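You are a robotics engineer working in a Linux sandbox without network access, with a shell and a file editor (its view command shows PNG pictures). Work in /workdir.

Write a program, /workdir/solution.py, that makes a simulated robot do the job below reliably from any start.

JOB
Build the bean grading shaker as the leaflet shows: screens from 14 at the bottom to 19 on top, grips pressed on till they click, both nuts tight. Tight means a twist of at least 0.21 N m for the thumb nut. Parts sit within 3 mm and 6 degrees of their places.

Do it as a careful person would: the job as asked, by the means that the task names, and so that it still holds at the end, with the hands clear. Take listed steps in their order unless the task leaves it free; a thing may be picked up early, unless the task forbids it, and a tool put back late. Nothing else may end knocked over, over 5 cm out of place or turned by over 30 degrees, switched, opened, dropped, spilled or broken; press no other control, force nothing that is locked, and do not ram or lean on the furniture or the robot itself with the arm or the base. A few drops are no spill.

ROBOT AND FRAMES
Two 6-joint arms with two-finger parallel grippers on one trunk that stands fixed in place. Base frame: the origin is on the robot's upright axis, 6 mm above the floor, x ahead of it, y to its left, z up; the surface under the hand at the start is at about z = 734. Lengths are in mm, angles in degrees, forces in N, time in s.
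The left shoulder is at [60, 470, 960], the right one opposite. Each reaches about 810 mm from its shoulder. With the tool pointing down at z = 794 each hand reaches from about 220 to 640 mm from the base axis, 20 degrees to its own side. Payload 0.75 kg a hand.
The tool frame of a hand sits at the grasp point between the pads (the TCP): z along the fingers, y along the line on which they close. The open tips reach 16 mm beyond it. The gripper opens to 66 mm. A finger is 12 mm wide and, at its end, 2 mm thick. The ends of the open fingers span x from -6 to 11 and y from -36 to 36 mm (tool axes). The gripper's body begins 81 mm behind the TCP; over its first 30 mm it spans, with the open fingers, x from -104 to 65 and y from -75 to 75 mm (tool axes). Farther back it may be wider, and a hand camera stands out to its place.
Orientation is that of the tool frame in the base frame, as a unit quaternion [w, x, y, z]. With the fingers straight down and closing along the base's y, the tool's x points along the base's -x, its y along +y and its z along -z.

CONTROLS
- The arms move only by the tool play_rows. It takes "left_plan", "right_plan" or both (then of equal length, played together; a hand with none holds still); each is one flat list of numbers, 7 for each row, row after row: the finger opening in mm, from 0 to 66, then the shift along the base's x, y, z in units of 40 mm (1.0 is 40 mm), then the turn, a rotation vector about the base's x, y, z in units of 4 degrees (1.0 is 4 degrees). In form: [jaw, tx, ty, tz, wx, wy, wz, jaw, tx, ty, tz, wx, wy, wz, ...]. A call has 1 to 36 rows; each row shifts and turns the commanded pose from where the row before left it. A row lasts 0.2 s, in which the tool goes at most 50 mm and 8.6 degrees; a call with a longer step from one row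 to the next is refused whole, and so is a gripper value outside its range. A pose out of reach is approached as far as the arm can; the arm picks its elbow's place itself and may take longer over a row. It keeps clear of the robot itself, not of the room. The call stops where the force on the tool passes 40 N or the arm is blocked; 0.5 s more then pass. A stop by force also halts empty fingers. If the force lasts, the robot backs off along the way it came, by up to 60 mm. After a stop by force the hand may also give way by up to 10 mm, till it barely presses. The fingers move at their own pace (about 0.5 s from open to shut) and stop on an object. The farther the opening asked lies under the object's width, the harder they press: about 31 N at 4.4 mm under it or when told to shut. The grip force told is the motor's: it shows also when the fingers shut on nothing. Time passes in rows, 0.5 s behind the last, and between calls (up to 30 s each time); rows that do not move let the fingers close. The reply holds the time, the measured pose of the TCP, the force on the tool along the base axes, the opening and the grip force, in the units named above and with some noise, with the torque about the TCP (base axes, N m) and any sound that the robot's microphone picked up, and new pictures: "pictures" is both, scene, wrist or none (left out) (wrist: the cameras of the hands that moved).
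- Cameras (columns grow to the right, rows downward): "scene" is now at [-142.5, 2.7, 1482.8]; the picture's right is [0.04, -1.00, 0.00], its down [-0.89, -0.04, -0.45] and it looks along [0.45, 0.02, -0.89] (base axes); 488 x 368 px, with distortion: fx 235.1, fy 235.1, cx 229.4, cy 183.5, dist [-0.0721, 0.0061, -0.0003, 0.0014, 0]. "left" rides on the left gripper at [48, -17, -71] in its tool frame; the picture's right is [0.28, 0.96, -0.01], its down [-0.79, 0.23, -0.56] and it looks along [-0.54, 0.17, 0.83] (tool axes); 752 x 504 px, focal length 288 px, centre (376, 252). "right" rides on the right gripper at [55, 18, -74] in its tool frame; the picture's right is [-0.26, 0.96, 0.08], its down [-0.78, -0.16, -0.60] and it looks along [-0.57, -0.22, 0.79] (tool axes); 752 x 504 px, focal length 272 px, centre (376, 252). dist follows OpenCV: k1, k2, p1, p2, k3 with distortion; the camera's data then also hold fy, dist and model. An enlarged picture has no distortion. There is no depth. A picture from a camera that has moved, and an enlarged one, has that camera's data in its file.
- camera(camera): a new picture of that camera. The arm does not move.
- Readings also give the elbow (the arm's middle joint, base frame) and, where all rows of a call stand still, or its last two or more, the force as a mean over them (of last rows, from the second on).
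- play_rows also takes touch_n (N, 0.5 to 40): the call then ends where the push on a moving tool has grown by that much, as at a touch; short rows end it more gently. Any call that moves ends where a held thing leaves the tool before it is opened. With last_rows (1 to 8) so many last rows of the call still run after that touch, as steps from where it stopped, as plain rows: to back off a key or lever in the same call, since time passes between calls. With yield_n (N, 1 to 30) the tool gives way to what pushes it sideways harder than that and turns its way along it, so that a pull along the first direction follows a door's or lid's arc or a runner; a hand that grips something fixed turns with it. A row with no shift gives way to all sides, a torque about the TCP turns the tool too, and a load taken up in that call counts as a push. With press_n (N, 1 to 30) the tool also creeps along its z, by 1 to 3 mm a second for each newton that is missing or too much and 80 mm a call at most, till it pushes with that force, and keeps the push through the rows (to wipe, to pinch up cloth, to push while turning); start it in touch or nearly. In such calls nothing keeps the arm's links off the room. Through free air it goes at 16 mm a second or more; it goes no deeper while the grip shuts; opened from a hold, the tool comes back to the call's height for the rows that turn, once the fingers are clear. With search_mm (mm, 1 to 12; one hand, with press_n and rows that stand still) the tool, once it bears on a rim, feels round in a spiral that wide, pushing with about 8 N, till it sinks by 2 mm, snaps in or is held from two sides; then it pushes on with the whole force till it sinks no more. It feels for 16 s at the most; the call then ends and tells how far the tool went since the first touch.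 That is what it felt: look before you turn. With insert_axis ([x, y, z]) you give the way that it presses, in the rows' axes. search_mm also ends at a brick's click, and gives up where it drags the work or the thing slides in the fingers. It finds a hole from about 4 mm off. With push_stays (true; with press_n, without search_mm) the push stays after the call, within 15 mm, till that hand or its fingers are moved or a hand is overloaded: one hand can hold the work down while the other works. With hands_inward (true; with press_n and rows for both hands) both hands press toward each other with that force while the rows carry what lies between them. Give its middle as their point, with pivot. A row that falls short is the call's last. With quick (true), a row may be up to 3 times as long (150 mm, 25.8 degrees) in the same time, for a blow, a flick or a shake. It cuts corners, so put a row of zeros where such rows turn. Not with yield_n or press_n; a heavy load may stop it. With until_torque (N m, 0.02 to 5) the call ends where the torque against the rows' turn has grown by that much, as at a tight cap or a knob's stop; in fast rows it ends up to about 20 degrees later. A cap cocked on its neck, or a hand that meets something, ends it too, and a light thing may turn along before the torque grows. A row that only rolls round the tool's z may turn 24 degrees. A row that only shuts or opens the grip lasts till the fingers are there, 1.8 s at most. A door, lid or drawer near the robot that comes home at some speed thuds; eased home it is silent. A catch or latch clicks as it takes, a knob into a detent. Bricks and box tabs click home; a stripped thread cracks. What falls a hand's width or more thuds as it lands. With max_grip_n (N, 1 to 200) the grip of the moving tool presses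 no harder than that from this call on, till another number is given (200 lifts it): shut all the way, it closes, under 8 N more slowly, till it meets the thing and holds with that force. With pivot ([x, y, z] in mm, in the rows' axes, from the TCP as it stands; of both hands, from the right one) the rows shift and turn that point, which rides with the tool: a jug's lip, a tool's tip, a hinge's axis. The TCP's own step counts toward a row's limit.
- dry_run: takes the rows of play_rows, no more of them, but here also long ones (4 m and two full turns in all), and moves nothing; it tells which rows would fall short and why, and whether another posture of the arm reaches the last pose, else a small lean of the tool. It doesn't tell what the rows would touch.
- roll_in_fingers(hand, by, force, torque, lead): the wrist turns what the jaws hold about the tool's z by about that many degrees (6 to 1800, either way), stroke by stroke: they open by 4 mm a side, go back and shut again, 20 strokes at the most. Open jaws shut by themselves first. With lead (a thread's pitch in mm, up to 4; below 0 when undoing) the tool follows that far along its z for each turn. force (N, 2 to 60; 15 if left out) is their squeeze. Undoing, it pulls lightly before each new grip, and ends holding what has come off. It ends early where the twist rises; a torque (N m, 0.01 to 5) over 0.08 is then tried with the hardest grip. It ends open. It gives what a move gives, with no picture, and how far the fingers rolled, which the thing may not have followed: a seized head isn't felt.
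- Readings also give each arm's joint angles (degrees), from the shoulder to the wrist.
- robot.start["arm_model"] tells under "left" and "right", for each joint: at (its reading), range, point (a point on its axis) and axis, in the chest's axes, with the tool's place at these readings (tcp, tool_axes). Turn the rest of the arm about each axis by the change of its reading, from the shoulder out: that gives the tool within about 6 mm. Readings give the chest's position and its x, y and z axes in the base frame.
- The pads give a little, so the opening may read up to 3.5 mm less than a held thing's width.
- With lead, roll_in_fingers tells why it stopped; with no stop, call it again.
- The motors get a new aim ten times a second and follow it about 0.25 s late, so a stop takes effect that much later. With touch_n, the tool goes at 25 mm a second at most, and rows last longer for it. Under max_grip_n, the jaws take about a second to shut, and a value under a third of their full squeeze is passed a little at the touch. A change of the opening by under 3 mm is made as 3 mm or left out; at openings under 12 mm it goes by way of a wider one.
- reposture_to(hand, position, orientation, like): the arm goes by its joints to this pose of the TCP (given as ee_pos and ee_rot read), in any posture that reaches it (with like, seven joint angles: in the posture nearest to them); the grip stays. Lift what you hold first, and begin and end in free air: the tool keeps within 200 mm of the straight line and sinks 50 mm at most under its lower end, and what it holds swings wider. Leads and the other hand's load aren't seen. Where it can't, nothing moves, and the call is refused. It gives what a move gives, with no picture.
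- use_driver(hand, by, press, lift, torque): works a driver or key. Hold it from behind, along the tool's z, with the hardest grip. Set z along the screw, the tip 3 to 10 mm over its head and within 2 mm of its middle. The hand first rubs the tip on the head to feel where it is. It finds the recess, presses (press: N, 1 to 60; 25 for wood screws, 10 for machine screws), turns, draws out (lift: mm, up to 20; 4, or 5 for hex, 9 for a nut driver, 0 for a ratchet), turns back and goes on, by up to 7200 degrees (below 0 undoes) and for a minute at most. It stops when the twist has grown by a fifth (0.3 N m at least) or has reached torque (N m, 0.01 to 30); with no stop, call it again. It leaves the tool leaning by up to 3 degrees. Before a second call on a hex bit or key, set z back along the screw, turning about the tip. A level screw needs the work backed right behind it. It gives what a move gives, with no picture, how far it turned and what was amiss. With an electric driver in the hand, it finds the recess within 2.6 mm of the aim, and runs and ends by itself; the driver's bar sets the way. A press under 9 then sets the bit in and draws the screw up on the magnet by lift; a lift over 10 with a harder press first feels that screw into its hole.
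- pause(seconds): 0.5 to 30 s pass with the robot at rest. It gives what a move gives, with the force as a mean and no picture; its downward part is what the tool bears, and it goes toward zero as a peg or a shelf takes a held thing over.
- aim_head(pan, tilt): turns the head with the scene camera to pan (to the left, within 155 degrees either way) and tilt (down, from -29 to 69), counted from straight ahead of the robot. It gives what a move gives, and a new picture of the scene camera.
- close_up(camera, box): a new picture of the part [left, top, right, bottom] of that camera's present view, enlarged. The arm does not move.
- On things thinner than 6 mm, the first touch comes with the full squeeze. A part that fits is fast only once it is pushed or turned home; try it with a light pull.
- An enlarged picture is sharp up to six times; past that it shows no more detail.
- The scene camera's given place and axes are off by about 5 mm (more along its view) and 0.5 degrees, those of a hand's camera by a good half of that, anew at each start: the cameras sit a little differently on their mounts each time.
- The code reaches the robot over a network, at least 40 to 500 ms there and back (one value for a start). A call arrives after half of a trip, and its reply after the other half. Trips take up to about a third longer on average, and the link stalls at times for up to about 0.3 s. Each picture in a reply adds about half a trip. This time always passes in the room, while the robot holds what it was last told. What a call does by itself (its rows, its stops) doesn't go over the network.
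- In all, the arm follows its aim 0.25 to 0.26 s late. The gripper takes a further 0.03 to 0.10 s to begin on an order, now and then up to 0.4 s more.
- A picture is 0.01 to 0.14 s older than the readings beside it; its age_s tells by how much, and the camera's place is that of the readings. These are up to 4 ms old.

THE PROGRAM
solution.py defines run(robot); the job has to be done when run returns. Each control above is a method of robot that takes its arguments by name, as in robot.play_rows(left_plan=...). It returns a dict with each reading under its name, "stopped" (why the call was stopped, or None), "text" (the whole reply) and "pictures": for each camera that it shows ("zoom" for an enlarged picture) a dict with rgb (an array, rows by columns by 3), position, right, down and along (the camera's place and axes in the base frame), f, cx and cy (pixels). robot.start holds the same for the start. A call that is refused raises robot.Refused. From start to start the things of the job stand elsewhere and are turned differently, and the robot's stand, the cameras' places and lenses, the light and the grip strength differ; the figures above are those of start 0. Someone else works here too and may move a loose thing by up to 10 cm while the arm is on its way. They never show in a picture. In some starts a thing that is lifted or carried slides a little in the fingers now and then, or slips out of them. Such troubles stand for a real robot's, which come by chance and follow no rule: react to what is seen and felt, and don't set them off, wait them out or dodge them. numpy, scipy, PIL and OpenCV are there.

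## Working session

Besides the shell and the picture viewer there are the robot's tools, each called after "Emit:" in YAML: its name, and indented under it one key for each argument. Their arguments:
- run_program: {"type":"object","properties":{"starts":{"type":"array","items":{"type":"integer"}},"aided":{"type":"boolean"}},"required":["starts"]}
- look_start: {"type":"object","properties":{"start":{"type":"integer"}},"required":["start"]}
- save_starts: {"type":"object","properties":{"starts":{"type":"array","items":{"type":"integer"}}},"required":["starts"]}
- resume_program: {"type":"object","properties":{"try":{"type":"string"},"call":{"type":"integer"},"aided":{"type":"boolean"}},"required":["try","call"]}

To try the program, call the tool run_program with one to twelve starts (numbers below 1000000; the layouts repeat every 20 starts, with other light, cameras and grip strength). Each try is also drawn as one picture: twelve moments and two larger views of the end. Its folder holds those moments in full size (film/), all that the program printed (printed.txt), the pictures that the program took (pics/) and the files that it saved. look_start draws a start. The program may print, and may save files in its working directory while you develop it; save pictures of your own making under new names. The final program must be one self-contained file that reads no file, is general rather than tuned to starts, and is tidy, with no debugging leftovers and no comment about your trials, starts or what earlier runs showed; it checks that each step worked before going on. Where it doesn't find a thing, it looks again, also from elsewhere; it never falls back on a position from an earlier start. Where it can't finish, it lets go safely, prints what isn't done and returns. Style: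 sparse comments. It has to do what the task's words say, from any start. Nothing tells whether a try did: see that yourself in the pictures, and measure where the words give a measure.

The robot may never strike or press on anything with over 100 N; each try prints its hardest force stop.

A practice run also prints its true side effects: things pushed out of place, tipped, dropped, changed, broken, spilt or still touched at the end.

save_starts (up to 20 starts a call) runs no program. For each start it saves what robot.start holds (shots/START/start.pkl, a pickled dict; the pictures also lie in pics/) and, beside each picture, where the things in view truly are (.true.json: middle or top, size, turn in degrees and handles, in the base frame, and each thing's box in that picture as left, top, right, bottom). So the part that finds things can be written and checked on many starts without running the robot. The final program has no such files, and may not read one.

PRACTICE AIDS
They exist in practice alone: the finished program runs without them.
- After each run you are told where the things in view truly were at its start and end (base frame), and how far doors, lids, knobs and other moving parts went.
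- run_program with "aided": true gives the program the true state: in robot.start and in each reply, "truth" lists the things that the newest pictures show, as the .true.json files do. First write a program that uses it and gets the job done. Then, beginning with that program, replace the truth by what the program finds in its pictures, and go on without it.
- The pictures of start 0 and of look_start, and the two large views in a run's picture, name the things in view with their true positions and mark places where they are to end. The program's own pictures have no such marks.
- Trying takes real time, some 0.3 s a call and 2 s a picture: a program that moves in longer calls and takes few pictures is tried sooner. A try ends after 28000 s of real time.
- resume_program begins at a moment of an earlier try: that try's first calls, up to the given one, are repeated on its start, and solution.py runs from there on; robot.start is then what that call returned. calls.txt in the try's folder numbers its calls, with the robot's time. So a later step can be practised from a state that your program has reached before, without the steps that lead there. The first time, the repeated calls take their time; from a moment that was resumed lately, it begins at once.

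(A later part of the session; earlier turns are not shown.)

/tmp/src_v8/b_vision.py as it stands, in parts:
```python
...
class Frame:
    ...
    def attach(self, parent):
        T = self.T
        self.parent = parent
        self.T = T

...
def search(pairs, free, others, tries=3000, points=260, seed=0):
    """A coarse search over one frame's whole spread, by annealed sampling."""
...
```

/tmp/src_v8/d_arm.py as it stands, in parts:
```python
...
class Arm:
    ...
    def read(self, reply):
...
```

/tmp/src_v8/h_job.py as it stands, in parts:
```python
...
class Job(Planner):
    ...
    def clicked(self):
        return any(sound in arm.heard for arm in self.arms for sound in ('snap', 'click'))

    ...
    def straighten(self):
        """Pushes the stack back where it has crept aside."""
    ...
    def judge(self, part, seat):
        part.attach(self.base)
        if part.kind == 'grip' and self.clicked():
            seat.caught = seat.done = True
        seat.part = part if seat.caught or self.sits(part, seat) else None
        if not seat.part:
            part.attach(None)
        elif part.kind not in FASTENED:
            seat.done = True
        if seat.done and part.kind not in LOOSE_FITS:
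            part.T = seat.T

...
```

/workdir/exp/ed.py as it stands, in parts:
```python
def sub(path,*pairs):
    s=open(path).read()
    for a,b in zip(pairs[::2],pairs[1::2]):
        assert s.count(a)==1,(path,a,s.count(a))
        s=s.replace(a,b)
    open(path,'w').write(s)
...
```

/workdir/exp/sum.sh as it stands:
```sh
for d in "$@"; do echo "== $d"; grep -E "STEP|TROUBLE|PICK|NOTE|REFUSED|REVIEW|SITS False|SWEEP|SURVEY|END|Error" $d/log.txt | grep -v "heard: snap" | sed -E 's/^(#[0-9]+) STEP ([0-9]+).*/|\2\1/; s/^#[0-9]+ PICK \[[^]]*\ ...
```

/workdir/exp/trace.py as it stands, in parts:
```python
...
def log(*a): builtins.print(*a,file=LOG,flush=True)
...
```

```bash
cd /workdir && grep -E "SITS|SURVEY|STEP" runs/040_start75/log.txt | cut -c1-170 | head -40; python3 - <<'E'
import re,glob,numpy as np
rows=[]
for d in sorted(glob.glob('runs/0[234]*_start*')):
    try: L=open(d+'/log.txt').read().splitlines()
    except: continue
    sc=None; step=None; z={}
    for l in L:
        m=re.search(r'SURVEY \d+ scale ([\d.]+)',l)
        if m: sc=float(m[1])
        m=re.search(r'STEP (\d+)',l)
        if m: step=int(m[1])
        m=re.search(r'SITS True.*\[(-?\d+) (-?\d+) (\d+)\] yaw',l)
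        if m: z[step]=np.array([int(m[i]) for i in (1,2,3)])
    if sc and all(k in z for k in range(2,11)):
        r=[(z[k][2]-z[3][2])/sc for k in range(2,11)]
        rows.append(r); print(d,sc,np.round(r,1))
print(np.round(np.median(rows,0),2)); print(np.round(np.mean(rows,0),2))
E
```

```text
#37 SURVEY 16 scale 0.9818 [7, 6]
#37 STEP 0 grip (t101 w129 mem 393 base [439.1 78.4])
#80 STEP 1 grip (t164 w189 mem 393 base [439.4 78.3])
#124 STEP 2 catch pan (t230 w247 mem 402 base [439.3 78.4])
#205 SITS True SEAT [0.6 -0.5 0] [0 0] [0.99] [431 82 775] yaw -15.0 tilt 0
#205 STEP 3 screen 14 (t333 w361 mem 402 base [439.7 78.5])
#248 SITS True SEAT [0.6 -0.9 0] [0 0] [0.99] [431 82 802] yaw 150.0 tilt 0
#248 STEP 4 screen 15 (t398 w431 mem 402 base [439.6 78.4])
#288 SITS True SEAT [0.5 1.7 0] [0 0] [1.0] [431 84 828] yaw -158.0 tilt 0
#288 STEP 5 screen 16 (t465 w505 mem 402 base [439.6 78.5])
#326 SITS True SEAT [0.9 0 0] [0 0] [0.99] [431 83 855] yaw -46.0 tilt 0
#326 STEP 6 screen 17 (t532 w586 mem 402 base [439.5 78.5])
#378 SITS True SEAT [1.9 0.6 0] [0 0] [0.94] [432 83 881] yaw -117.0 tilt 0
#378 STEP 7 screen 18 (t611 w687 mem 402 base [439.8 78.5])
#417 SITS True SEAT [1.1 0.4 0] [0 0] [0.93] [431 83 908] yaw 160.0 tilt 0
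#417 STEP 8 screen 19 (t665 w764 mem 402 base [439.7 78.4])
#458 SITS True SEAT [1.1 2.3 0] [0 0] [0.97] [432 85 934] yaw -153.0 tilt 0
#458 STEP 9 lid (t728 w849 mem 402 base [439.8 78.5])
#495 SITS True SEAT [2.6 1.1 0] [0 0] [0.98] [432 84 959] yaw 51.0 tilt 0
#495 STEP 10 clamp bar (t785 w947 mem 402 base [439.8 78.5])
#544 SITS True SEAT [-0.7 0.4 0] [0 0] [0.95] [430 83 982] yaw 96.0 tilt 0
#586 STEP 11 buffer (t897 w1172 mem 402 base [439.7 78.6])
#631 SITS True SEAT [-0.1 0.4 0.3] [-0.6 0] [1.0] [423 147 996] yaw 65.0 tilt 0
#633 STEP 12 buffer (t955 w1247 mem 402 base [439.7 78.5])
#671 SITS True SEAT [0 -0.1 0.5] [-0.4 0.1] [1.0] [437 19 996] yaw 86.0 tilt 0
#673 STEP 13 thumb nut (t1008 w1310 mem 402 base [439.8 78.6])
#894 STEP 14 thumb nut (t1546 w2673 mem 402 base [439.2 79.4])
runs/022_start22 1.0214 [-27.4   0.   27.4  53.8  81.3 107.7 135.1 159.6 183.1]
runs/022_start26 1.0123 [-26.7   0.   26.7  54.3  81.  108.7 135.3 160.  183.7]
runs/022_start34 1.0325 [-26.2   0.   27.1  54.2  81.4 108.5 135.6 159.8 183.1]
runs/025_start23 1.0184 [-27.5   0.   26.5  54.   80.5 108.  134.5 134.5 160.1]
runs/025_start24 1.0338 [-27.1   0.   27.1  53.2  80.3 107.4 134.5 158.6 181.9]
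runs/025_start25 0.9598 [-26.    0.   27.1  54.2  81.3 108.4 135.4 160.5 183.4]
runs/025_start28 0.9826 [-26.5   0.   26.5  52.9  80.4 106.9 133.3 157.7 181.2]
runs/025_start29 0.9885 [-27.3   0.   27.3  54.6  81.9 108.2 135.6 160.8 184.1]
runs/025_start30 0.9599 [-27.1   0.   27.1  54.2  81.3 108.3 135.4 160.4 183.4]
runs/025_start31 0.9661 [-26.9   0.   26.9  53.8  80.7 107.6 134.6 159.4 183.2]
runs/025_start35 0.982 [-27.5   0.   26.5  54.   80.4 107.9 134.4 159.9 183.3]
runs/028_start33 1.0157 [-26.6   0.   27.6  54.1  81.7 108.3 134.9 160.5 183.1]
runs/028_start46 1.0127 [-26.7   0.   26.7  54.3  81.  108.6 135.3 160.  183.7]
runs/028_start49 0.9921 [-27.2   0.   27.2  54.4  81.6 107.9 135.1 160.3 183.4]
runs/028_start54 1.0337 [-26.1   0.   27.1  54.2  81.3 108.3 135.4 159.6 182.8]
runs/030_start36 1.0185 [-26.5   0.   27.5  54.   81.5 108.  134.5 160.  182.6]
runs/030_start37 0.9815 [-27.5   0.   27.5  54.   81.5 108.  135.5 160.  183.4]
runs/030_start38 0.9938 [-27.2   0.   27.2  54.3  81.5 108.7 134.8 160.  184.1]
runs/030_start39 0.9642 [-27.    0.   27.   53.9  80.9 107.9 134.8 159.7 183.6]
runs/030_start49 0.9908 [-27.3   0.   27.3  54.5  81.8 108.  135.2 160.5 183.7]
runs/031_start32 0.9783 [-26.6   0.   27.6  54.2  81.8 108.4 136.  160.5 184. ]
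runs/031_start33 1.0155 [-26.6   0.   27.6  54.2  81.7 108.3 134.9 160.5 183.2]
runs/031_start38 0.994 [-27.2   0.   27.2  54.3  81.5 108.7 134.8 160.  184.1]
runs/031_start43 1.0232 [-27.4   0.   26.4  53.8  80.1 107.5 133.9 159.3 182.8]
runs/031_start44 1.031 [-27.2   0.   27.2  53.3  80.5 107.7 134.8 159.1 182.3]
runs/031_start45 0.9574 [-26.1   0.   27.2  54.3  81.5 108.6 135.8 160.9 183.8]
runs/040_start52 0.9777 [-26.6   0.   27.6  54.2  81.8 108.4 136.  160.6 184.1]
runs/040_start60 1.031 [-26.2   0.   27.2  54.3  81.5 108.6 135.8 160.  183.3]
runs/040_start64 1.0295 [-27.2   0.   27.2  53.4  80.6 107.8 135.  159.3 182.6]
runs/040_start70 0.9636 [-27.    0.   27.   54.   80.9 107.9 134.9 159.8 182.6]
runs/040_start75 0.9818 [-27.5   0.   26.5  54.   80.5 108.  134.4 159.9 183.3]
[-26.98   0.    27.16  54.16  81.26 108.01 135.02 159.96 183.32]
[-26.89   0.    27.08  54.04  81.15 108.1  135.02 159.09 182.48]
```

```bash
cd /workdir && for d in runs/02[2-9]_* runs/03*_* runs/040_*; do [ -f $d/log.txt ] && awk -v d=$d '/STEP/{st=$3" "$4" "$5} /left the tool/&&/NOTE/{print d, st, $1; f=1} /REVIEW/&&f{print "     " substr($0,1,200); f=0} /END/{e=$0} END{if(e!="") print d, e}' $d/log.txt; done 2>/dev/null | cut -c1-220
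```

```text
runs/022_start22 13 thumb nut #694
     #705 REVIEW gone [] new [] base [-1.9 1.8 0]
runs/022_start22 13 thumb nut #716
     #727 REVIEW gone ['thumb nut'] new [('thumb nut', '[663 199 751]', 90)] base [-1.5 13.5 0]
runs/022_start22 #763 END 13 (t1204 w1581)
runs/022_start26 #1132 END 15 (t1718 w4905)
runs/022_start34 13 thumb nut #751
     #762 REVIEW gone ['thumb nut'] new [] base [-13.9 9.0 0]
runs/022_start34 #1116 END 13 (t1867 w2967)
runs/023_start22 14 thumb nut #854
     #981 REVIEW gone [] new [] base [5.3 -3.0 0]
runs/025_start23 #1791 END 14 (t4167 w8929)
runs/025_start24 13 thumb nut #995
     #1173 REVIEW gone [] new [] base [-8.7 5.5 0]
runs/025_start24 14 thumb nut #1476
     #1490 REVIEW gone [] new [] base [27.6 -23.5 0]
runs/025_start24 14 thumb nut #1498
     #1511 REVIEW gone [] new [] base [1.7 1.3 0]
runs/025_start24 14 thumb nut #1519
     #1533 REVIEW gone [] new [] base [39.9 -32.1 0]
runs/025_start24 14 thumb nut #1540
runs/025_start24 14 thumb nut #1553
runs/025_start24 14 thumb nut #1567
runs/025_start24 14 thumb nut #1594
runs/025_start24 14 thumb nut #1623
     #1659 REVIEW gone [] new [] base [38.7 -33.0 0]
runs/025_start24 14 thumb nut #1669
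     #1682 REVIEW gone [] new [] base [33.0 -47.4 0]
runs/025_start24 14 thumb nut #1773
     #1787 REVIEW gone [] new [] base [-36.8 10.4 0]
runs/025_start24 #1787 END 15 (t3504 w8766)
runs/025_start25 #1441 END 14 (t3419 w11630)
runs/025_start28 #1015 END 15 (t1897 w4813)
runs/025_start29 #709 END 11 (t1274 w1468)
runs/025_start30 #1183 END 15 (t2553 w6344)
runs/025_start31 13 thumb nut #812
runs/025_start31 13 thumb nut #832
runs/025_start31 13 thumb nut #854
     #870 REVIEW gone [] new [] base [-31.4 51.9 0]
runs/025_start31 13 thumb nut #877
runs/025_start31 13 thumb nut #931
     #948 REVIEW gone [] new [] base [52.3 15.9 0]
runs/025_start31 #2643 END 14 (t6788 w25549)
runs/025_start35 #1152 END 15 (t2029 w3968)
runs/026_start35 #1341 END (t2206 w4785)
runs/028_start33 5 screen 16 #268
     #278 REVIEW gone ['screen 16'] new [('screen 16', '[632 124 738]', 0)] base [-0.2 -0.9 0]
runs/028_start33 #1049 END 15 (t2089 w4494)
runs/028_start46 #1023 END 15 (t2386 w5578)
runs/028_start49 #1269 END 15 (t2380 w5175)
runs/028_start54 #1053 END 15 (t2109 w4816)
runs/030_start33 #136 END 1 (t177 w281)
runs/030_start36 #1298 END 15 (t2170 w4543)
runs/030_start37 3 screen 14 #216
     #226 REVIEW gone ['screen 14'] new [('screen 14', '[411 80 738]', 0)] base [1.2 1.2 0]
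runs/030_start37 #1251 END 15 (t1858 w5876)
runs/030_start38 #1526 END 15 (t2531 w4939)
runs/030_start39 #1141 END 15 (t1804 w3478)
runs/030_start49 #1422 END 15 (t2122 w3892)
runs/031_start32 14 thumb nut #1123
runs/031_start32 #1273 END 15 (t2337 w6268)
runs/031_start33 9 lid (t632 #443
     #453 REVIEW gone ['lid'] new [('lid', '[370 -313 738]', 0)] base [-0.8 -1.1 0]
runs/031_start33 #1132 END 15 (t1900 w4011)
runs/031_start38 #1100 END 15 (t2128 w4601)
runs/031_start43 #1172 END 15 (t2024 w4180)
runs/031_start44 #1325 END 15 (t2182 w4818)
runs/031_start45 #1019 END 15 (t1706 w5103)
runs/035_start43 #88 END (t161 w174)
runs/035_start44 #83 END (t151 w167)
runs/035_start60 #85 END (t158 w172)
runs/035_start71 #83 END (t148 w164)
runs/036_start32 #85 END (t170 w200)
runs/036_start39 #96 END (t157 w186)
runs/036_start44 10 clamp bar #48
     #58 REVIEW gone ['clamp bar'] new [('clamp bar', '[327 -37 744]', 12)] base [-0.5 0.7 0]
runs/036_start44 #219 END (t392 w414)
runs/036_start46 #80 END (t172 w200)
runs/036_start60 #84 END (t154 w194)
runs/036_start71 #84 END (t142 w174)
runs/037_start44 #91 END (t153 w138)
runs/038_start44 #89 END (t0 w115)
runs/039_start44 #113 END (t248 w144)
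runs/040_start52 #1253 END 15 (t2055 w4816)
runs/040_start60 #1204 END 15 (t2064 w4172)
runs/040_start63 #149 END 1 (t183 w963)
runs/040_start64 #1039 END 15 (t1876 w3683)
runs/040_start70 #1181 END 15 (t2053 w4806)
runs/040_start75 14 thumb nut #1075
     #1085 REVIEW gone [] new [] base [-16.8 -12.7 0]
runs/040_start75 #1237 END 15 (t2293 w4543)
```

```bash
cd /workdir && cat src/e_find.py
```

```text
# ---------------------------------------------------------------- finding the parts

def stitch(views, f=950.):
    """One picture from several enlargements by the same camera."""
    low = np.min([-v.centre / v.f for v in views], 0) * f
    size = (np.max([(v.size - v.centre) / v.f for v in views], 0) * f - low).astype(int)
    total = np.zeros((size[1], size[0], 4), np.float32)
    for v in views:
        ramps = [np.minimum(np.arange(n) + .1, n - .9 - np.arange(n)).clip(0, 40) for n in v.size[::-1]]
        weight = np.outer(*ramps)[..., None] ** 2
        M = np.c_[np.eye(2) * f / v.f, -v.centre * f / v.f - low]
        total += cv2.warpAffine(np.dstack([v.rgb * weight, weight]).astype(np.float32), M, tuple(size.tolist()),
                                borderMode=cv2.BORDER_REPLICATE)
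    rgb = (total[..., :3] / total[..., 3:] + .5).astype(np.uint8)
    return View({'rgb': rgb, 'f': f, 'cx': .5 - low[0], 'cy': .5 - low[1]}, views[0].parent)


HUES = {'red': (-30, 23, .36), 'yellow': (27, 70, .38), 'green': (90, 175, .21), 'blue': (190, 255, .27),
        'wood': (-5, 42, .14)}


def coloured(rgb, grey, colour):
    """Which pixels have the named colour, judged against the grey of the table."""
    hsv = cv2.cvtColor((rgb / grey).astype(np.float32).reshape(1, -1, 3), cv2.COLOR_RGB2HSV)
    hue, saturation, value = hsv.reshape(rgb.shape).T
    if colour == 'dark':
        return ((value < .66) & (saturation < .45)).T
    if colour == 'pale':
        return ((value > .45) & (saturation < .3)).T
    low, high, least = HUES[colour]
    return (((hue - low) % 360 < high - low) & (saturation > least)).T


def table_spots(step, far=780, left=540):
    return np.array(list(product(np.arange(200, far, step), np.arange(-600, left, step), [TABLE])))


def table_grey(view):
    spots = table_spots(15)
    spots = spots[np.all(np.abs(spots[:, :2] - [470, -30]) < [200, 300], 1)]
    seen = unhidden(view, spots, [])
    return np.median(view.colours(view.project(spots[seen] if seen.any() else spots)), 0)


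def likeness(view, grey, part, others):
    """How well the colours at the part's place agree with the part, from 0 to 1."""
    def sample(points):
        P = apply(part.T, points * part.scale)
        P = P[unhidden(view, P, [part, *others])]
        return view.colours(view.project(P)) if len(P) > 3 else None

    skin, mark = SKINS[part.kind]
    skin = sample(skin)
    if skin is None:
        return 0.0
    share = coloured(skin, grey, part.colour).mean()
    mark = None if mark is None or part.T[2, 2] < .7 else sample(mark)
    if mark is not None:
        share *= np.interp(np.median(mark.max(1)) / np.percentile(skin.max(1), 70), [.6, .85], [1, 0])
    floor = sample(rings(*[(r, 9.5) for r in range(22, 38, 2)])) if part.kind in ('screen', 'pan') else None
    if floor is not None:
        low, high = np.percentile(floor.mean(1), [12, 80])
        share *= (low < .7 * high) == (part.kind == 'screen')
    return share


def busyness(view, uv, normal):
    """How near an outline is to edges that run across it; on print, any outline finds edges by chance."""
    return view.nearness(uv, normal[:, ::-1] * [1, -1], 3).sum(-1) / max(1, len(normal))


def scan(view, grey, part, others, fallen):
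    """The resting poses whose outline and colour suit the picture best."""
    spots = table_spots(4 if part.radius > 20 else 2.5)
    skin = SKINS[part.kind][0][::5] if part.radius > 20 else rings((6, 14))[::4]
    uv = view.project(spots[:, None] + skin * part.scale).round().astype(int).clip(0, view.size - 1)
    hits = coloured(view.smooth, grey, part.colour)[uv[..., 1], uv[..., 0]]
    spots = spots[(hits.mean(1) > .45) & view.inside(view.project(spots))]
    for other in others:
        spots = spots[other.footing(spots) > .7 * part.radius]
    found, cells = [], (spots[:, :2] // 160) @ [100, 1]
    for cell in np.unique(cells):
        here = spots[cells == cell]
        middle = here.mean(0)
        for rest in part.rests(fallen):
            part.T = shifted(rest, middle)
            P, _, normal = outline(view, part, [], {'base': 20, 'bar': 12}.get(part.kind, 3 + part.radius / 8))
            if len(P) > 10:
                uv = view.project(P + (here - middle)[:, None])
                score = view.nearness(uv, normal, 3).mean(1) - .6 * busyness(view, uv, normal)
                found += [(score[i], shifted(rest, here[i])) for i in peaks(score, here, 3)]
    found.sort(key=lambda item: -item[0])
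    ends = np.array([apply(T, [(0, 0, 0), (0, 0, part.height)]).ravel() for _, T in found])
    return [found[i][1] for i in peaks(np.array([score for score, _ in found]), ends, 14)]


def peaks(score, places, count):
    score, out = score.copy(), []
    while len(out) < count and np.any(score > 0):
        out.append(np.argmax(score))
        score[norm(places - places[out[-1]], axis=1) < 14] = 0
    return out


def find(view, part, others, fallen=False, foreign=lambda part: False):
    """Puts the part where the picture shows it; returns how sure that is, from 0 to 1."""
    grey, best = table_grey(view), (0.0, part.T)
    for T in scan(view, grey, part, others, fallen):
        part.T = T
        if likeness(view, grey, part, others) < .25:
            continue
        fit([(view, part)], [part.sliding(4, 6)], others, (5, 2.5), 3)
        T = part.T
        if foreign(part):
            continue
        if part.radius > 20:
            fit([(view, part)], [Free(part, 8, 0)], others, (4, 2.5), 3)
        share, count = support([(view, part)], others)
        share *= min(1, count / (130 if part.kind == 'bar' else 25)) * min(1, likeness(view, grey, part, others) / .78)
        share -= 1.5 * max(0, busyness(view, *outline(view, part, others, 3)[1:]) - .3)
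        best = max(best, (share, T), key=lambda item: item[0])
    part.T = best[1]
    return best[0]


def clutter(view, parts, side_views=()):
    """Points on all else that stands there, as tall as the pictures let it be, and the spots that aren't bare table."""
    def morph(mask, how, size):
        return cv2.morphologyEx(mask.astype(np.uint8), how, cv2.getStructuringElement(cv2.MORPH_ELLIPSE, (size, size)))

    def fill(mask, uv, value):
        cv2.fillConvexPoly(mask, cv2.convexHull(np.int32(uv)), value)

    spots = table_spots(9, 850, 800)
    grid = spots.reshape(len(np.unique(spots[:, 0])), -1, 1, 3) + np.arange(0, 290, 9)[:, None] * Z
    u, v = np.moveaxis(view.project(grid).round().astype(int).clip(0, view.size - 1), -1, 0)
    apart = np.min([part.footing(spots) for part in parts], 0).reshape(*grid.shape[:2], 1)
    plain = coloured(view.smooth, table_grey(view), 'pale')
    edges = view.edge_map.min(0) < 1
    labels = cv2.connectedComponents(morph(plain & ~edges, cv2.MORPH_ERODE, 7))[1]
    beside = np.bincount(labels[v, u][..., :1][np.abs(apart - 14) < 5], minlength=labels.max() + 1)
    top = np.argwhere((beside[labels] > 30) & (labels > 0))[:, ::-1]
    table, wider, known = np.zeros((3, *plain.shape), np.uint8)
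    fill(table, top, 1)
    fill(wider, np.vstack([top, top * [0, 1], top * [.85, 0]]), 1)
    for part in sorted(parts, key=lambda p: p.kind == 'bar'):
        ribs = part.kind == 'bar'
        for shape in part.shapes[:1] if ribs else part.shapes:
            fill(known, view.project(apply(part.T, shape.cloud(5) * ([1.3, 3.5, 1] if ribs else 1))), 1 + ribs)
    unknown = morph(known, cv2.MORPH_DILATE, 11) == 0
    busy = morph(morph(edges & unknown, cv2.MORPH_CLOSE, 27) & unknown, cv2.MORPH_OPEN, 15)
    filled = np.cumprod(busy[v, u], 2) * morph(wider, cv2.MORPH_ERODE, 15)[v, u][..., :1] * (apart > 30) > 0
    for side in side_views:
        tall = filled & (grid[..., 2] > TABLE + 45) & ~filled[..., -1:]
        tall[tall] = unhidden(side, grid[tall], parts)
        column, row = side.project(grid[tall]).round().astype(int).T
        filled[tall] = side.edge_map.min(0)[row, column] * norm(grid[tall] - side.p, axis=1) / side.f < 14
    filled = binary_opening(np.cumprod(filled, 2), np.ones((2, 2, 3)))
    uneven = (table == 0) | (busy > 0) | (known == 2) | (unknown & ~plain)
    return grid[filled & ~binary_erosion(filled, border_value=1)], grid[:, :, 0][uneven[v, u][..., 0]]
```

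```bash
cd /workdir && python3 - <<'E'
exec(open('exp/ed.py').read())
sub('src/h_job.py',"""                    part.attach(self.base)
                if part.kind == 'grip' and not self.clicked():""","""                    part.attach(self.base)
                elif part.kind == 'nut':
                    self.straighten()
                if part.kind == 'grip' and not self.clicked():""")
E
rm -rf /tmp/src_v9; cp -r src /tmp/src_v9; sh mk.sh full; cat exp/dev.py | head -40; grep -n "TRUTH\|truth" exp/trace.py exp/full.py | cut -c1-150; df -h /workdir | tail -1
```

```text
import pickle,time,traceback,copy,os
np.set_printoptions(precision=2,suppress=True,linewidth=190)
def draw(view,bodies,others,k=2,spacing=4):
    im=cv2.resize(view.rgb[...,::-1],None,fx=k,fy=k,interpolation=cv2.INTER_CUBIC)
    for b in bodies:
        P,uv,n=outline(view,b,others,spacing)
        for u in uv: cv2.circle(im,tuple(int(v) for v in ((u+.5)*k-.5)*16),12,(255,0,255),-1,cv2.LINE_AA,4)
    return im
def extra(r):
    return [l for l in r['text'].split('\n') if not l.startswith(('left_','right_','chest','head pan','time','left joints','right joints'))]
def f1(v,n=1): return '['+' '.join(f'{x:.{n}f}' for x in np.ravel(v))+']'
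exp/trace.py:6:TRUTH=[]; LIMIT=11000
exp/trace.py:8:    ts=sorted([t for t in TRUTH if name in t['name']],key=lambda t:norm(np.array(t['centre'])-p))
exp/trace.py:19:            if out.get('truth') and out.get('pictures'): TRUTH[:]=out['truth']
exp/trace.py:57:    log(stamp(),f'see {out:.2f} tool',rel(PRE['tool'],arm.tool.T),'part',rel(P0,part.T),'base',f1((c.base.p-PRE['base'][:3,3])[:2]),*a
exp/trace.py:72:    g=lambda n:np.array([t['centre'] for t in TRUTH if n in t['name']] or [[np.nan]*3])[0]
/dev/vda        252G   15G   67G  18% /
```

Emit:
run_program:
  starts: [83,85,86,89,94,97]

```text
start 83: the program ran to its end; ended at 1838 s after 1098 calls; force stops 0; side effects: none; picture: runs/041_start83/film.png
truly, at the start (base frame, mm): catch pan middle [349.0, -172.0, 766.0], turned -68.0 degrees; blue grading screen middle [589.0, 189.0, 766.0], turned -113.0 degrees; red grading screen middle [386.0, -356.0, 766.0], turned 17.0 degrees; yellow grading screen middle [558.0, 55.0, 766.0], turned 79.0 degrees; green grading screen middle [577.0, -69.0, 766.0], turned -106.0 degrees; black grading screen middle [495.0, 324.0, 766.0], turned -72.0 degrees; white grading screen middle [493.0, -172.0, 766.0], turned -100.0 degrees; shaker lid middle [349.0, 233.0, 765.0], turned -83.0 degrees; clamp bar middle [315.0, 71.0, 763.0], turned -107.0 degrees; rubber buffer middle [603.0, 308.0, 757.0], turned 146.0 degrees; rubber buffer middle [567.0, -303.0, 757.0], turned -99.0 degrees; thumb nut middle [581.0, 385.0, 757.0], turned -14.0 degrees; shaker grip middle [457.0, 406.0, 764.0], turned 4.0 degrees; thumb nut middle [526.0, -304.0, 757.0], turned -90.0 degrees; shaker grip middle [280.0, -330.0, 764.0], turned -85.0 degrees; shaker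 base middle [424.0, 21.0, 892.0], turned -92.0 degrees
truly, at the end (base frame, mm): catch pan middle [428.0, 24.0, 785.0], turned -146.0 degrees; blue grading screen middle [429.0, 24.0, 813.0], turned -95.0 degrees; red grading screen middle [429.0, 25.0, 840.0], turned 121.0 degrees; yellow grading screen middle [430.0, 25.0, 868.0], turned -176.0 degrees; green grading screen middle [429.0, 24.0, 895.0], turned -151.0 degrees; black grading screen middle [428.0, 24.0, 923.0], turned -138.0 degrees; white grading screen middle [428.0, 23.0, 950.0], turned -166.0 degrees; shaker lid middle [428.0, 24.0, 976.0], turned 80.0 degrees; clamp bar middle [428.0, 23.0, 1000.0], turned -91.0 degrees; rubber buffer middle [428.0, 91.0, 1014.0], turned 71.0 degrees; rubber buffer middle [426.0, -43.0, 1014.0], turned -51.0 degrees; thumb nut middle [428.0, 90.0, 1030.0], turned 2.0 degrees; shaker grip middle [429.0, 126.0, 791.0], turned 86.0 degrees; thumb nut middle [426.0, -43.0, 1030.0], turned 27.0 degrees; shaker grip middle [425.0, -79.0, 791.0], turned -94.0 degrees; stirring paddle middle [318.0, 476.0, 774.0], turned -92.0 degrees
The shaker is built.

start 85: the program ran to its end; ended at 2502 s after 1229 calls; force stops 0; side effects: none; picture: runs/041_start85/film.png
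truly, at the start (base frame, mm): catch pan middle [296.0, -230.0, 748.0], turned 62.0 degrees; blue grading screen middle [545.0, 180.0, 748.0], turned -93.0 degrees; red grading screen middle [408.0, -318.0, 748.0], turned 50.0 degrees; yellow grading screen middle [579.0, 48.0, 748.0], turned 69.0 degrees; green grading screen middle [589.0, -99.0, 748.0], turned -177.0 degrees; black grading screen middle [405.0, 323.0, 748.0], turned -119.0 degrees; white grading screen middle [511.0, -222.0, 748.0], turned -88.0 degrees; shaker lid middle [430.0, 209.0, 746.0], turned -111.0 degrees; clamp bar middle [298.0, -10.0, 745.0], turned 107.0 degrees; rubber buffer middle [631.0, 107.0, 739.0], turned 124.0 degrees; rubber buffer middle [307.0, -140.0, 739.0], turned -98.0 degrees; thumb nut middle [554.0, 313.0, 739.0], turned 116.0 degrees; shaker grip middle [514.0, 394.0, 746.0], turned 62.0 degrees; thumb nut middle [493.0, -371.0, 739.0], turned -15.0 degrees; shaker grip middle [267.0, -346.0, 746.0], turned -104.0 degrees; shaker base middle [432.0, -6.0, 866.0], turned -102.0 degrees
truly, at the end (base frame, mm): catch pan middle [437.0, -5.0, 766.0], turned 133.0 degrees; blue grading screen middle [437.0, -4.0, 791.0], turned -97.0 degrees; red grading screen middle [437.0, -4.0, 817.0], turned 123.0 degrees; yellow grading screen middle [437.0, -4.0, 843.0], turned 139.0 degrees; green grading screen middle [437.0, -4.0, 869.0], turned 132.0 degrees; black grading screen middle [437.0, -5.0, 895.0], turned 127.0 degrees; white grading screen middle [437.0, -5.0, 921.0], turned 173.0 degrees; shaker lid middle [436.0, -5.0, 945.0], turned 12.0 degrees; clamp bar middle [436.0, -5.0, 967.0], turned 78.0 degrees; rubber buffer middle [450.0, 57.0, 981.0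], turned 102.0 degrees; rubber buffer middle [424.0, -66.0, 981.0], turned -155.0 degrees; thumb nut middle [449.0, 56.0, 996.0], turned -6.0 degrees; shaker grip middle [456.0, 89.0, 771.0], turned 89.0 degrees; thumb nut middle [424.0, -67.0, 996.0], turned -121.0 degrees; shaker grip middle [417.0, -100.0, 771.0], turned -84.0 degrees; stirring paddle middle [392.0, 447.0, 757.0], turned -130.0 degrees
The shaker is built.

start 86: the program ran to its end; ended at 2103 s after 1120 calls; force stops 0; side effects: none; picture: runs/041_start86/film.png
truly, at the start (base frame, mm): catch pan middle [354.0, 181.0, 754.0], turned -87.0 degrees; blue grading screen middle [520.0, 198.0, 754.0], turned -97.0 degrees; red grading screen middle [480.0, -324.0, 754.0], turned -91.0 degrees; yellow grading screen middle [686.0, 172.0, 754.0], turned 14.0 degrees; green grading screen middle [624.0, -55.0, 754.0], turned -10.0 degrees; black grading screen middle [486.0, 314.0, 754.0], turned -90.0 degrees; white grading screen middle [597.0, -232.0, 754.0], turned -63.0 degrees; shaker lid middle [380.0, -193.0, 752.0], turned -70.0 degrees; clamp bar middle [347.0, 1.0, 751.0], turned -90.0 degrees; rubber buffer middle [370.0, 304.0, 744.0], turned -146.0 degrees; rubber buffer middle [391.0, -355.0, 744.0], turned -35.0 degrees; thumb nut middle [496.0, 426.0, 744.0], turned 31.0 degrees; shaker grip middle [376.0, 364.0, 751.0], turned -109.0 degrees; thumb nut middle [462.0, -233.0, 744.0], turned -90.0 degrees; shaker grip middle [344.0, -313.0, 761.0], turned -70.0 degrees; shaker base middle [456.0, -1.0, 878.0], turned -89.0 degrees
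truly, at the end (base frame, mm): catch pan middle [457.0, 1.0, 773.0], turned 17.0 degrees; blue grading screen middle [458.0, 1.0, 800.0], turned 27.0 degrees; red grading screen middle [458.0, 0.0, 827.0], turned -73.0 degrees; yellow grading screen middle [458.0, 0.0, 855.0], turned 36.0 degrees; green grading screen middle [459.0, 0.0, 882.0], turned -55.0 degrees; black grading screen middle [459.0, 1.0, 910.0], turned 30.0 degrees; white grading screen middle [458.0, 1.0, 937.0], turned -123.0 degrees; shaker lid middle [457.0, 1.0, 962.0], turned -9.0 degrees; clamp bar middle [458.0, 2.0, 986.0], turned -88.0 degrees; rubber buffer middle [455.0, 68.0, 1001.0], turned 96.0 degrees; rubber buffer middle [461.0, -65.0, 1001.0], turned -115.0 degrees; thumb nut middle [455.0, 68.0, 1016.0], turned -129.0 degrees; shaker grip middle [453.0, 103.0, 779.0], turned 34.0 degrees; thumb nut middle [461.0, -65.0, 1016.0], turned -164.0 degrees; shaker grip middle [462.0, -100.0, 779.0], turned 157.0 degrees; stirring paddle middle [344.0, 521.0, 761.0], turned -85.0 degrees
The shaker is built.

start 89: the program ran to its end; ended at 2271 s after 1289 calls; force stops 0; side effects: none; picture: runs/041_start89/film.png
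truly, at the start (base frame, mm): catch pan middle [322.0, 143.0, 756.0], turned -81.0 degrees; blue grading screen middle [457.0, 129.0, 756.0], turned -79.0 degrees; red grading screen middle [524.0, -374.0, 756.0], turned -86.0 degrees; yellow grading screen middle [692.0, 177.0, 756.0], turned -107.0 degrees; green grading screen middle [623.0, -86.0, 756.0], turned -174.0 degrees; black grading screen middle [424.0, 279.0, 756.0], turned -93.0 degrees; white grading screen middle [677.0, -240.0, 756.0], turned -69.0 degrees; shaker lid middle [400.0, -295.0, 754.0], turned -90.0 degrees; clamp bar middle [355.0, -103.0, 752.0], turned -73.0 degrees; rubber buffer middle [498.0, 305.0, 746.0], turned -167.0 degrees; rubber buffer middle [582.0, -275.0, 746.0], turned 113.0 degrees; thumb nut middle [571.0, 275.0, 746.0], turned -48.0 degrees; shaker grip middle [285.0, 247.0, 753.0], turned 92.0 degrees; thumb nut middle [684.0, -327.0, 746.0], turned 32.0 degrees; shaker grip middle [518.0, -276.0, 753.0], turned -84.0 degrees; wooden ribs middle [335.0, -32.0, 743.0], turned -86.0 degrees
truly, at the end (base frame, mm): catch pan middle [497.0, -32.0, 774.0], turned -105.0 degrees; blue grading screen middle [498.0, -32.0, 801.0], turned -93.0 degrees; red grading screen middle [499.0, -31.0, 828.0], turned -136.0 degrees; yellow grading screen middle [498.0, -30.0, 855.0], turned -49.0 degrees; green grading screen middle [498.0, -30.0, 881.0], turned 140.0 degrees; black grading screen middle [498.0, -30.0, 908.0], turned -162.0 degrees; white grading screen middle [498.0, -30.0, 935.0], turned -47.0 degrees; shaker lid middle [498.0, -30.0, 960.0], turned -156.0 degrees; clamp bar middle [497.0, -31.0, 983.0], turned -60.0 degrees; rubber buffer middle [465.0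, 26.0, 997.0], turned 91.0 degrees; rubber buffer middle [530.0, -87.0, 997.0], turned 97.0 degrees; thumb nut middle [465.0, 25.0, 1013.0], turned -132.0 degrees; shaker grip middle [448.0, 55.0, 780.0], turned 112.0 degrees; thumb nut middle [530.0, -88.0, 1013.0], turned 19.0 degrees; shaker grip middle [547.0, -118.0, 780.0], turned -87.0 degrees; stirring paddle middle [351.0, 433.0, 763.0], turned -85.0 degrees
The shaker is built.

start 94: the program ran to its end; ended at 744 s after 574 calls; force stops 0; side effects: none; picture: runs/041_start94/film.png
truly, at the start (base frame, mm): catch pan middle [386.0, -129.0, 765.0], turned -101.0 degrees; blue grading screen middle [562.0, 313.0, 765.0], turned -76.0 degrees; red grading screen middle [485.0, -216.0, 765.0], turned -85.0 degrees; yellow grading screen middle [582.0, 168.0, 765.0], turned 147.0 degrees; green grading screen middle [589.0, 15.0, 765.0], turned -72.0 degrees; black grading screen middle [436.0, 440.0, 765.0], turned -94.0 degrees; white grading screen middle [597.0, -103.0, 765.0], turned -89.0 degrees; shaker lid middle [316.0, 264.0, 763.0], turned -76.0 degrees; clamp bar middle [310.0, 45.0, 761.0], turned -64.0 degrees; rubber buffer middle [632.0, 437.0, 755.0], turned 78.0 degrees; rubber buffer middle [647.0, -180.0, 755.0], turned 96.0 degrees; thumb nut middle [513.0, 418.0, 755.0], turned -70.0 degrees; shaker grip middle [312.0, 404.0, 762.0], turned 53.0 degrees; thumb nut middle [681.0, -159.0, 755.0], turned -76.0 degrees; shaker grip middle [358.0, -271.0, 762.0], turned -137.0 degrees; shaker base middle [447.0, 96.0, 891.0], turned -87.0 degrees
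truly, at the end (base frame, mm): catch pan middle [447.0, 97.0, 784.0], turned -44.0 degrees; blue grading screen middle [448.0, 97.0, 811.0], turned -58.0 degrees; red grading screen middle [448.0, 96.0, 839.0], turned 176.0 degrees; yellow grading screen middle [447.0, 95.0, 867.0], turned -119.0 degrees; green grading screen middle [447.0, 96.0, 895.0], turned -112.0 degrees; black grading screen middle [448.0, 96.0, 923.0], turned -127.0 degrees; white grading screen middle [449.0, 96.0, 951.0], turned -128.0 degrees; shaker lid middle [449.0, 95.0, 976.0], turned 92.0 degrees; clamp bar middle [293.0, 41.0, 758.0], turned -74.0 degrees; rubber buffer middle [632.0, 437.0, 755.0], turned 78.0 degrees; rubber buffer middle [647.0, -180.0, 755.0], turned 96.0 degrees; thumb nut middle [513.0, 418.0, 755.0], turned -70.0 degrees; shaker grip middle [440.0, 200.0, 790.0], turned 85.0 degrees; thumb nut middle [681.0, -159.0, 755.0], turned -76.0 degrees; shaker grip middle [453.0, -7.0, 790.0], turned -66.0 degrees; stirring paddle middle [273.0, 500.0, 772.0], turned -137.0 degrees
Stopped: the clamp bar could not be mounted: the clamp bar stood on its narrow side. Not mounted: clamp bar, buffer, buffer, thumb nut, thumb nut.

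start 97: the program ran to its end; ended at 2137 s after 1013 calls; force stops 0; side effects: none; picture: runs/041_start97/film.png
truly, at the start (base frame, mm): catch pan middle [337.0, 97.0, 747.0], turned -97.0 degrees; blue grading screen middle [510.0, 114.0, 747.0], turned -97.0 degrees; red grading screen middle [458.0, -404.0, 747.0], turned -93.0 degrees; yellow grading screen middle [556.0, -11.0, 747.0], turned -80.0 degrees; green grading screen middle [597.0, -156.0, 747.0], turned -67.0 degrees; black grading screen middle [401.0, 271.0, 747.0], turned -147.0 degrees; white grading screen middle [518.0, -280.0, 747.0], turned -82.0 degrees; shaker lid middle [344.0, -333.0, 746.0], turned -76.0 degrees; clamp bar middle [321.0, -173.0, 745.0], turned 85.0 degrees; rubber buffer middle [626.0, 126.0, 738.0], turned 142.0 degrees; rubber buffer middle [614.0, -326.0, 738.0], turned 165.0 degrees; thumb nut middle [558.0, 241.0, 738.0], turned 135.0 degrees; shaker grip middle [268.0, 282.0, 745.0], turned 173.0 degrees; thumb nut middle [577.0, -462.0, 738.0], turned 94.0 degrees; shaker grip middle [329.0, -440.0, 745.0], turned -141.0 degrees; stirring paddle middle [311.0, 355.0, 758.0], turned -84.0 degrees
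truly, at the end (base frame, mm): catch pan middle [422.0, -97.0, 765.0], turned -139.0 degrees; blue grading screen middle [423.0, -97.0, 792.0], turned -11.0 degrees; red grading screen middle [423.0, -98.0, 819.0], turned 0.0 degrees; yellow grading screen middle [423.0, -97.0, 845.0], turned -39.0 degrees; green grading screen middle [423.0, -97.0, 872.0], turned -113.0 degrees; black grading screen middle [423.0, -97.0, 898.0], turned 111.0 degrees; white grading screen middle [423.0, -97.0, 925.0], turned -146.0 degrees; shaker lid middle [423.0, -97.0, 949.0], turned 169.0 degrees; clamp bar middle [423.0, -97.0, 972.0], turned 97.0 degrees; rubber buffer middle [415.0, -34.0, 986.0], turned 105.0 degrees; rubber buffer middle [430.0, -161.0, 986.0], turned -144.0 degrees; thumb nut middle [414.0, -34.0, 1001.0], turned -51.0 degrees; shaker grip middle [410.0, 0.0, 771.0], turned 80.0 degrees; thumb nut middle [430.0, -161.0, 1001.0], turned -15.0 degrees; shaker grip middle [434.0, -195.0, 771.0], turned -80.0 degrees; stirring paddle middle [366.0, 428.0, 758.0], turned -87.0 degrees
The shaker is built.
```

```bash
cd /workdir && sed -n '/STEP 9/,$p' runs/041_start94/log.txt | cut -c1-220 | head -120; grep -E "REVIEW|SURVEY" runs/041_start94/log.txt | head; ls runs/041_start94 | tail -40
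```

```text
#471 STEP 9 lid (t636 w670 mem 410 base [452.4 97.6])
#471 PICK [323 263] l -24
#474 see 1.00 tool [0.6 1.3 -0.1][-0.2 0.2 0] part [0.5 1.1 0][0 0 0] base [-0.7 0] 
#476 see 1.00 tool [0.3 0.6 -0.3][-0.1 0.1 -0.1] part [0 0.3 0][0 0 3.0] base [0 0] 
#478  push 0 miss [1.2 -1.2 1.1][-0.2 -0.3 0.4] F [0 -0 5] t6 0.05 w 41.3
#479  push 0 miss [0.4 -0.5 0.1][0 -0.5 0.5] F [3 -1 5] t6 0.04 w 41.3
#480  push 0 miss [0.9 -0.8 0.2][-0.1 -0.1 -0.1] F [-8 5 3] t6 0.01 w 41.3
#481  settle 1 [0.1 -0.3 0.7][-0.1 -0.1 0.3] q [-30 30 109 -16 62 -27] b 0.2
#482  shut 22.5 33.5
#484 see 0.97 tool [0.3 -0.1 -0.2][-0.1 0.2 0] part [0.6 0 0.3][1.1 -0.6 0] base [1.6 0.4] 
#488 see 1.00 tool [1.3 0.1 -1.0][0 0 0.1] part [-0.2 0.2 -5.2][1.0 -0.6 0.3] base [-0.6 -0.4] 
#492 see 1.00 tool [-0.6 0.2 -0.2][-0.1 -0.1 -0.1] part [0 0 0][0.2 0.1 0] base [-0.1 0.1] SEAT [0.4 2.2 14.7] [0.3 -0.2] 
#494  settle 2 [0 -0.1 -0.4][0 0 -0.3] q [-50 23 71 18 70 133] b 0.3
#495  push 0 miss [0.4 -0.8 1.2][-0.1 0.1 -0.3] F [2 -1 4] t6 0.02 w 22.4
#496  push 0 miss [1.1 -1.3 3.1][-0.1 -0.3 -0.2] F [5 -8 14] t6 -0.04 w 22.4
#498 see 1.00 tool [-0.3 -0.1 0.3][0 0 0] part [-0.3 0.1 0.1][0 0.9 -0.2] base [-0.1 -0.1] SEAT [1.6 -0.7 0.5] [0.6 0] 
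#499  push 0 miss [1.3 -0.7 1.1][-0.1 -0.2 0] F [13 -13 4] t6 -0.01 w 22.4
#510   base [0.1 0.1 0] 0.97
#511 SITS True SEAT [2.6 -0.8 0] [0 0] [1.0] ?
#511 STEP 10 clamp bar (t687 w740 mem 410 base [452.4 97.6])
#511 PICK [316 46] l -24
#513 see 1.00 tool [-1.1 0.9 -1.8][0.2 -0.6 0.3] part [0.4 -0.7 -1.0][0 -0.5 0.1] base [0.3 0] 
#515 see 0.99 tool [0.3 -0.1 -0.2][-0.1 -0.1 0] part [0.2 -0.1 -0.4][-0.1 -0.4 0.1] base [-0.1 0] 
#516  push 0 miss [0.4 -0.6 2.0][0 0.1 0] F [2 -4 4] t6 -0.03 w 44.5
#517  push 0 miss [0.2 0.1 1.5][0 0.1 0] F [2 -3 5] t6 -0.07 w 44.5
#518  push 0 miss [0 -0.3 0.8][-0.2 -0.2 -0.1] F [3 -3 3] t6 0.02 w 44.5
#519  settle 1 [0.6 -0.3 1.6][-0.1 -0.1 -0.1] q [-60 58 53 3 90 4] b 0.1
#520  shut 25.2 33.1
#521 NOTE play_rows ['stopped in row 5 (left hand): the held thing left the tool; the commanded pose is now the measured one'] [0.0, [314.7, 41.0, 825.5]]
#521 TROUBLE stopped in row 5 (left hand): the held thing left the tool; the comman <play<follow<leave<lift<pick
#522  shut 0.0 23.0
#531   base [-0.2 0 0] 0.96
#531 SITS False [] ?
#531 REVIEW gone ['clamp bar'] new [('clamp bar', '[605 46 754]', 90)] base [-0.2 0 0]
#531 TROUBLE the clamp bar stood on its narrow side <bring<mount<run<run<<module>
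#537   base [0 0 0] 0.96
#537 SITS False [] ?
#537 TROUBLE the clamp bar stood on its narrow side <bring<mount<run<run<<module>
#543   base [0 0 0] 0.96
#543 SITS False [] ?
#543 TROUBLE the clamp bar stood on its narrow side <bring<mount<run<run<<module>
#549   base [0 0 0] 0.97
#549 SITS False [] ?
#549 TROUBLE the clamp bar stood on its narrow side <bring<mount<run<run<<module>
#555   base [0 0 0] 0.97
#555 SITS False [] ?
#555 TROUBLE the clamp bar stood on its narrow side <bring<mount<run<run<<module>
#561   base [0 0 0] 0.96
#561 SITS False [] ?
#561 TROUBLE the clamp bar stood on its narrow side <bring<mount<run<run<<module>
#567   base [0 0 0] 0.96
#567 SITS False [] ?
#567 TROUBLE the clamp bar stood on its narrow side <bring<mount<run<run<<module>
#573   base [0 0 0] 0.96
#573 SITS False [] ?
#573 TROUBLE the clamp bar could not be mounted: the clamp bar stood on its narrow  <mount<run<run<<module><_run_code
#573 END 10 (t714 w811)
#37 SURVEY 16 scale 1.0219 [7, 6]
#430 REVIEW gone ['screen 19'] new [('screen 19', '[594 -95 738]', 0)] base [0.6 -0.5 0]
#531 REVIEW gone ['clamp bar'] new [('clamp bar', '[605 46 754]', 90)] base [-0.2 0 0]
o0410.pkl
o0412.jpg
o0412.pkl
o0432.jpg
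o0432.pkl
o0442.jpg
o0442.pkl
o0446.jpg
o0446.pkl
o0451.jpg
o0451.pkl
o0459.jpg
o0459.pkl
o0471.jpg
o0471.pkl
o0488.jpg
o0488.pkl
o0492.jpg
o0492.pkl
o0498.jpg
o0498.pkl
o0511.jpg
o0511.pkl
pics
printed.txt
r0430.jpg
r0531.jpg
solution.py
step0.pkl
step1.pkl
step10.pkl
step2.pkl
step3.pkl
step4.pkl
step5.pkl
step6.pkl
step7.pkl
step8.pkl
step9.pkl
survey.jpg
```

```bash
cd /workdir && sh exp/sum.sh runs/041_start8* runs/041_start97
```

```text
== runs/041_start83
#35 SURVEY 16 scale 1.0217 [6, 6] |0#35 #35 NOTE aside grip [441 440] l -80 l 48 |1#98 r -44 |2#147 r 48 |3#187 l 48 |4#229 r -44 |5#270 l -40 |6#370 r 40 |7#409 l 32 |8#446 r 48 |9#488 l -32 |10#528 l -32 #579 NOTE straight None [nan nan]~[0.7 0.1] |11#579 l 24 #622 NOTE straight None [nan nan]~[0.7 0.1] |12#622 r 32 #663 NOTE straight None [nan nan]~[0.7 0] |13#663 l 32 #692 SWEEP l 24 15 #854 REVIEW gone [] new [] base [1.4 1.9 0] #856 NOTE straight None [nan nan]~[0.4 0.1] |14#856 r 40 #888 SWEEP r 40 12 #1095 NOTE straight None [nan nan]~[0.8 0.2] #1097 END 15 (t1835 w3534) 
== runs/041_start85
#35 SURVEY 16 scale 0.9575 [6, 6] |0#35 l -44 |1#82 r 56 |2#127 r 44 |3#165 l 44 |4#206 r -40 |5#246 l -40 |6#288 r 32 |7#331 l 32 |8#367 r -44 |9#410 l -32 |10#449 r -40 #585 TROUBLE the clamp bar does not go on <insert<bring<mount<run<run #591 TROUBLE the clamp bar cannot be laid down there <lay_down<withdraw<get_clear<mount<run #607 SITS False [] ? r -40 #683 NOTE straight None [nan nan]~[1.4 -0.4] |11#683 l 32 #728 NOTE straight None [nan nan]~[1.3 -0.4] |12#728 r 24 #771 NOTE straight None [nan nan]~[1.2 -0.4] |13#771 l 32 #817 SWEEP l 32 13 #1007 REVIEW gone [] new [] base [1.2 1.5 0] #1009 NOTE straight None [nan nan]~[0.4 -0.3] |14#1009 r 24 #1039 SWEEP r 24 15 #1224 REVIEW gone [] new [] base [0.8 -1.1 0]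 #1226 NOTE straight None [nan nan]~[0.3 -0.2] #1228 END 15 (t2493 w6531) 
== runs/041_start86
#35 SURVEY 16 scale 1.0079 [6, 6] |0#35 #35 NOTE aside grip [569 371] l 96 l 48 |1#103 r -40 |2#181 l -40 |3#219 l -40 |4#260 r -40 |5#297 l 44 |6#337 r 40 |7#375 l -40 |8#413 r -40 |9#452 r -40 |10#491 r -44 #548 NOTE straight None [nan nan]~[0.8 -0.1] |11#548 l 32 #588 NOTE straight None [nan nan]~[0.8 -0.1] |12#588 r 32 #630 NOTE straight None [nan nan]~[0.7 -0.2] |13#630 l 32 #659 SWEEP l 24 12 #875 REVIEW gone [] new [] base [1.6 1.6 0] #877 NOTE straight None [nan nan]~[0.3 0] |14#877 r 32 #907 SWEEP r 40 14 #1117 NOTE straight None [nan nan]~[0.2 0.1] #1119 END 15 (t2098 w4740) 
== runs/041_start89
#37 SURVEY 16 scale 0.9944 [6, 7] |0#37 l 52 |1#82 #82 NOTE aside grip [433 -396] r -88 r 48 |2#149 r 48 |3#197 l -48 |4#236 r 44 #240 TROUBLE the screen 15 is not where it was <grasp<pick<bring<mount<run #249 SITS False [] ? #249 REVIEW gone ['screen 15'] new [('screen 15', '[622 -345 738]', 0)] base [0 -0.2 0] r 44 |5#289 l 56 #326 REVIEW gone ['screen 17'] new [('screen 17', '[627 -81 738]', 0)] base [-0.1 -0.2 0] |6#326 r 40 |7#367 l 56 |8#406 r 32 |9#446 r 32 |10#483 r 40 #532 NOTE straight None [nan nan]~[0.6 0.6] |11#532 l 44 #574 NOTE straight None [nan nan]~[0.5 0.6] |12#574 r 32 #614 NOTE straight None [nan nan]~[0.6 0.6] |13#614 l 44 #680 SWEEP l 48 10 #940 REVIEW gone [] new [] base [19.8 26.4 0] #942 NOTE straight None [nan nan]~[0.4 1.0] |14#942 r 40 #954 ['stopped in row 5 (right hand): the held thing left the tool; the commanded pose is now the measured one'] [0.0, [ #954 TROUBLE stopped in row 5 (right hand): the held thing left the tool; the comma <play<follow<travel<insert<bring #964 SITS False [] ? #964 REVIEW gone ['thumb nut'] new [('thumb nut', '[678 -324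 751]', 90)] base [0.3 0.2 0] r 56 #1010 SWEEP r 48 11 #1286 NOTE straight None [nan nan]~[0.7 1.4] #1288 END 15 (t2267 w4346) 
== runs/041_start97
#37 SURVEY 16 scale 0.9842 [6, 7] |0#37 l 52 |1#82 r 56 |2#125 r 48 |3#167 l 52 |4#205 r 0 |5#242 l 56 |6#282 r 32 |7#321 l 56 |8#360 r 0 |9#399 r 16 |10#435 r -32 #449 ['stopped in row 7 (right hand): the held thing left the tool; the commanded pose is now the measured one'] [0.0, [ #449 TROUBLE stopped in row 7 (right hand): the held thing left the tool; the comma <play<follow<travel<insert<bring #459 SITS False [] ? #459 REVIEW gone ['clamp bar'] new [('clamp bar', '[322 -124 744]', 9)] base [-0.4 -0.4 0] r -8 #513 NOTE straight None [nan nan]~[0.8 0.6] |11#513 l 40 #554 NOTE straight None [nan nan]~[0.7 0.6] |12#554 r -16 #593 NOTE straight None [nan nan]~[0.7 0.6] |13#593 l 44 #622 SWEEP r 40 13 #815 REVIEW gone [] new [] base [-5.1 1.2 0] #817 NOTE straight None [nan nan]~[0.9 0.6] |14#817 r 16 #848 SWEEP r 0 16 #1010 NOTE straight None [nan nan]~[1.0 0.6] #1012 END 15 (t2129 w5860) 
```

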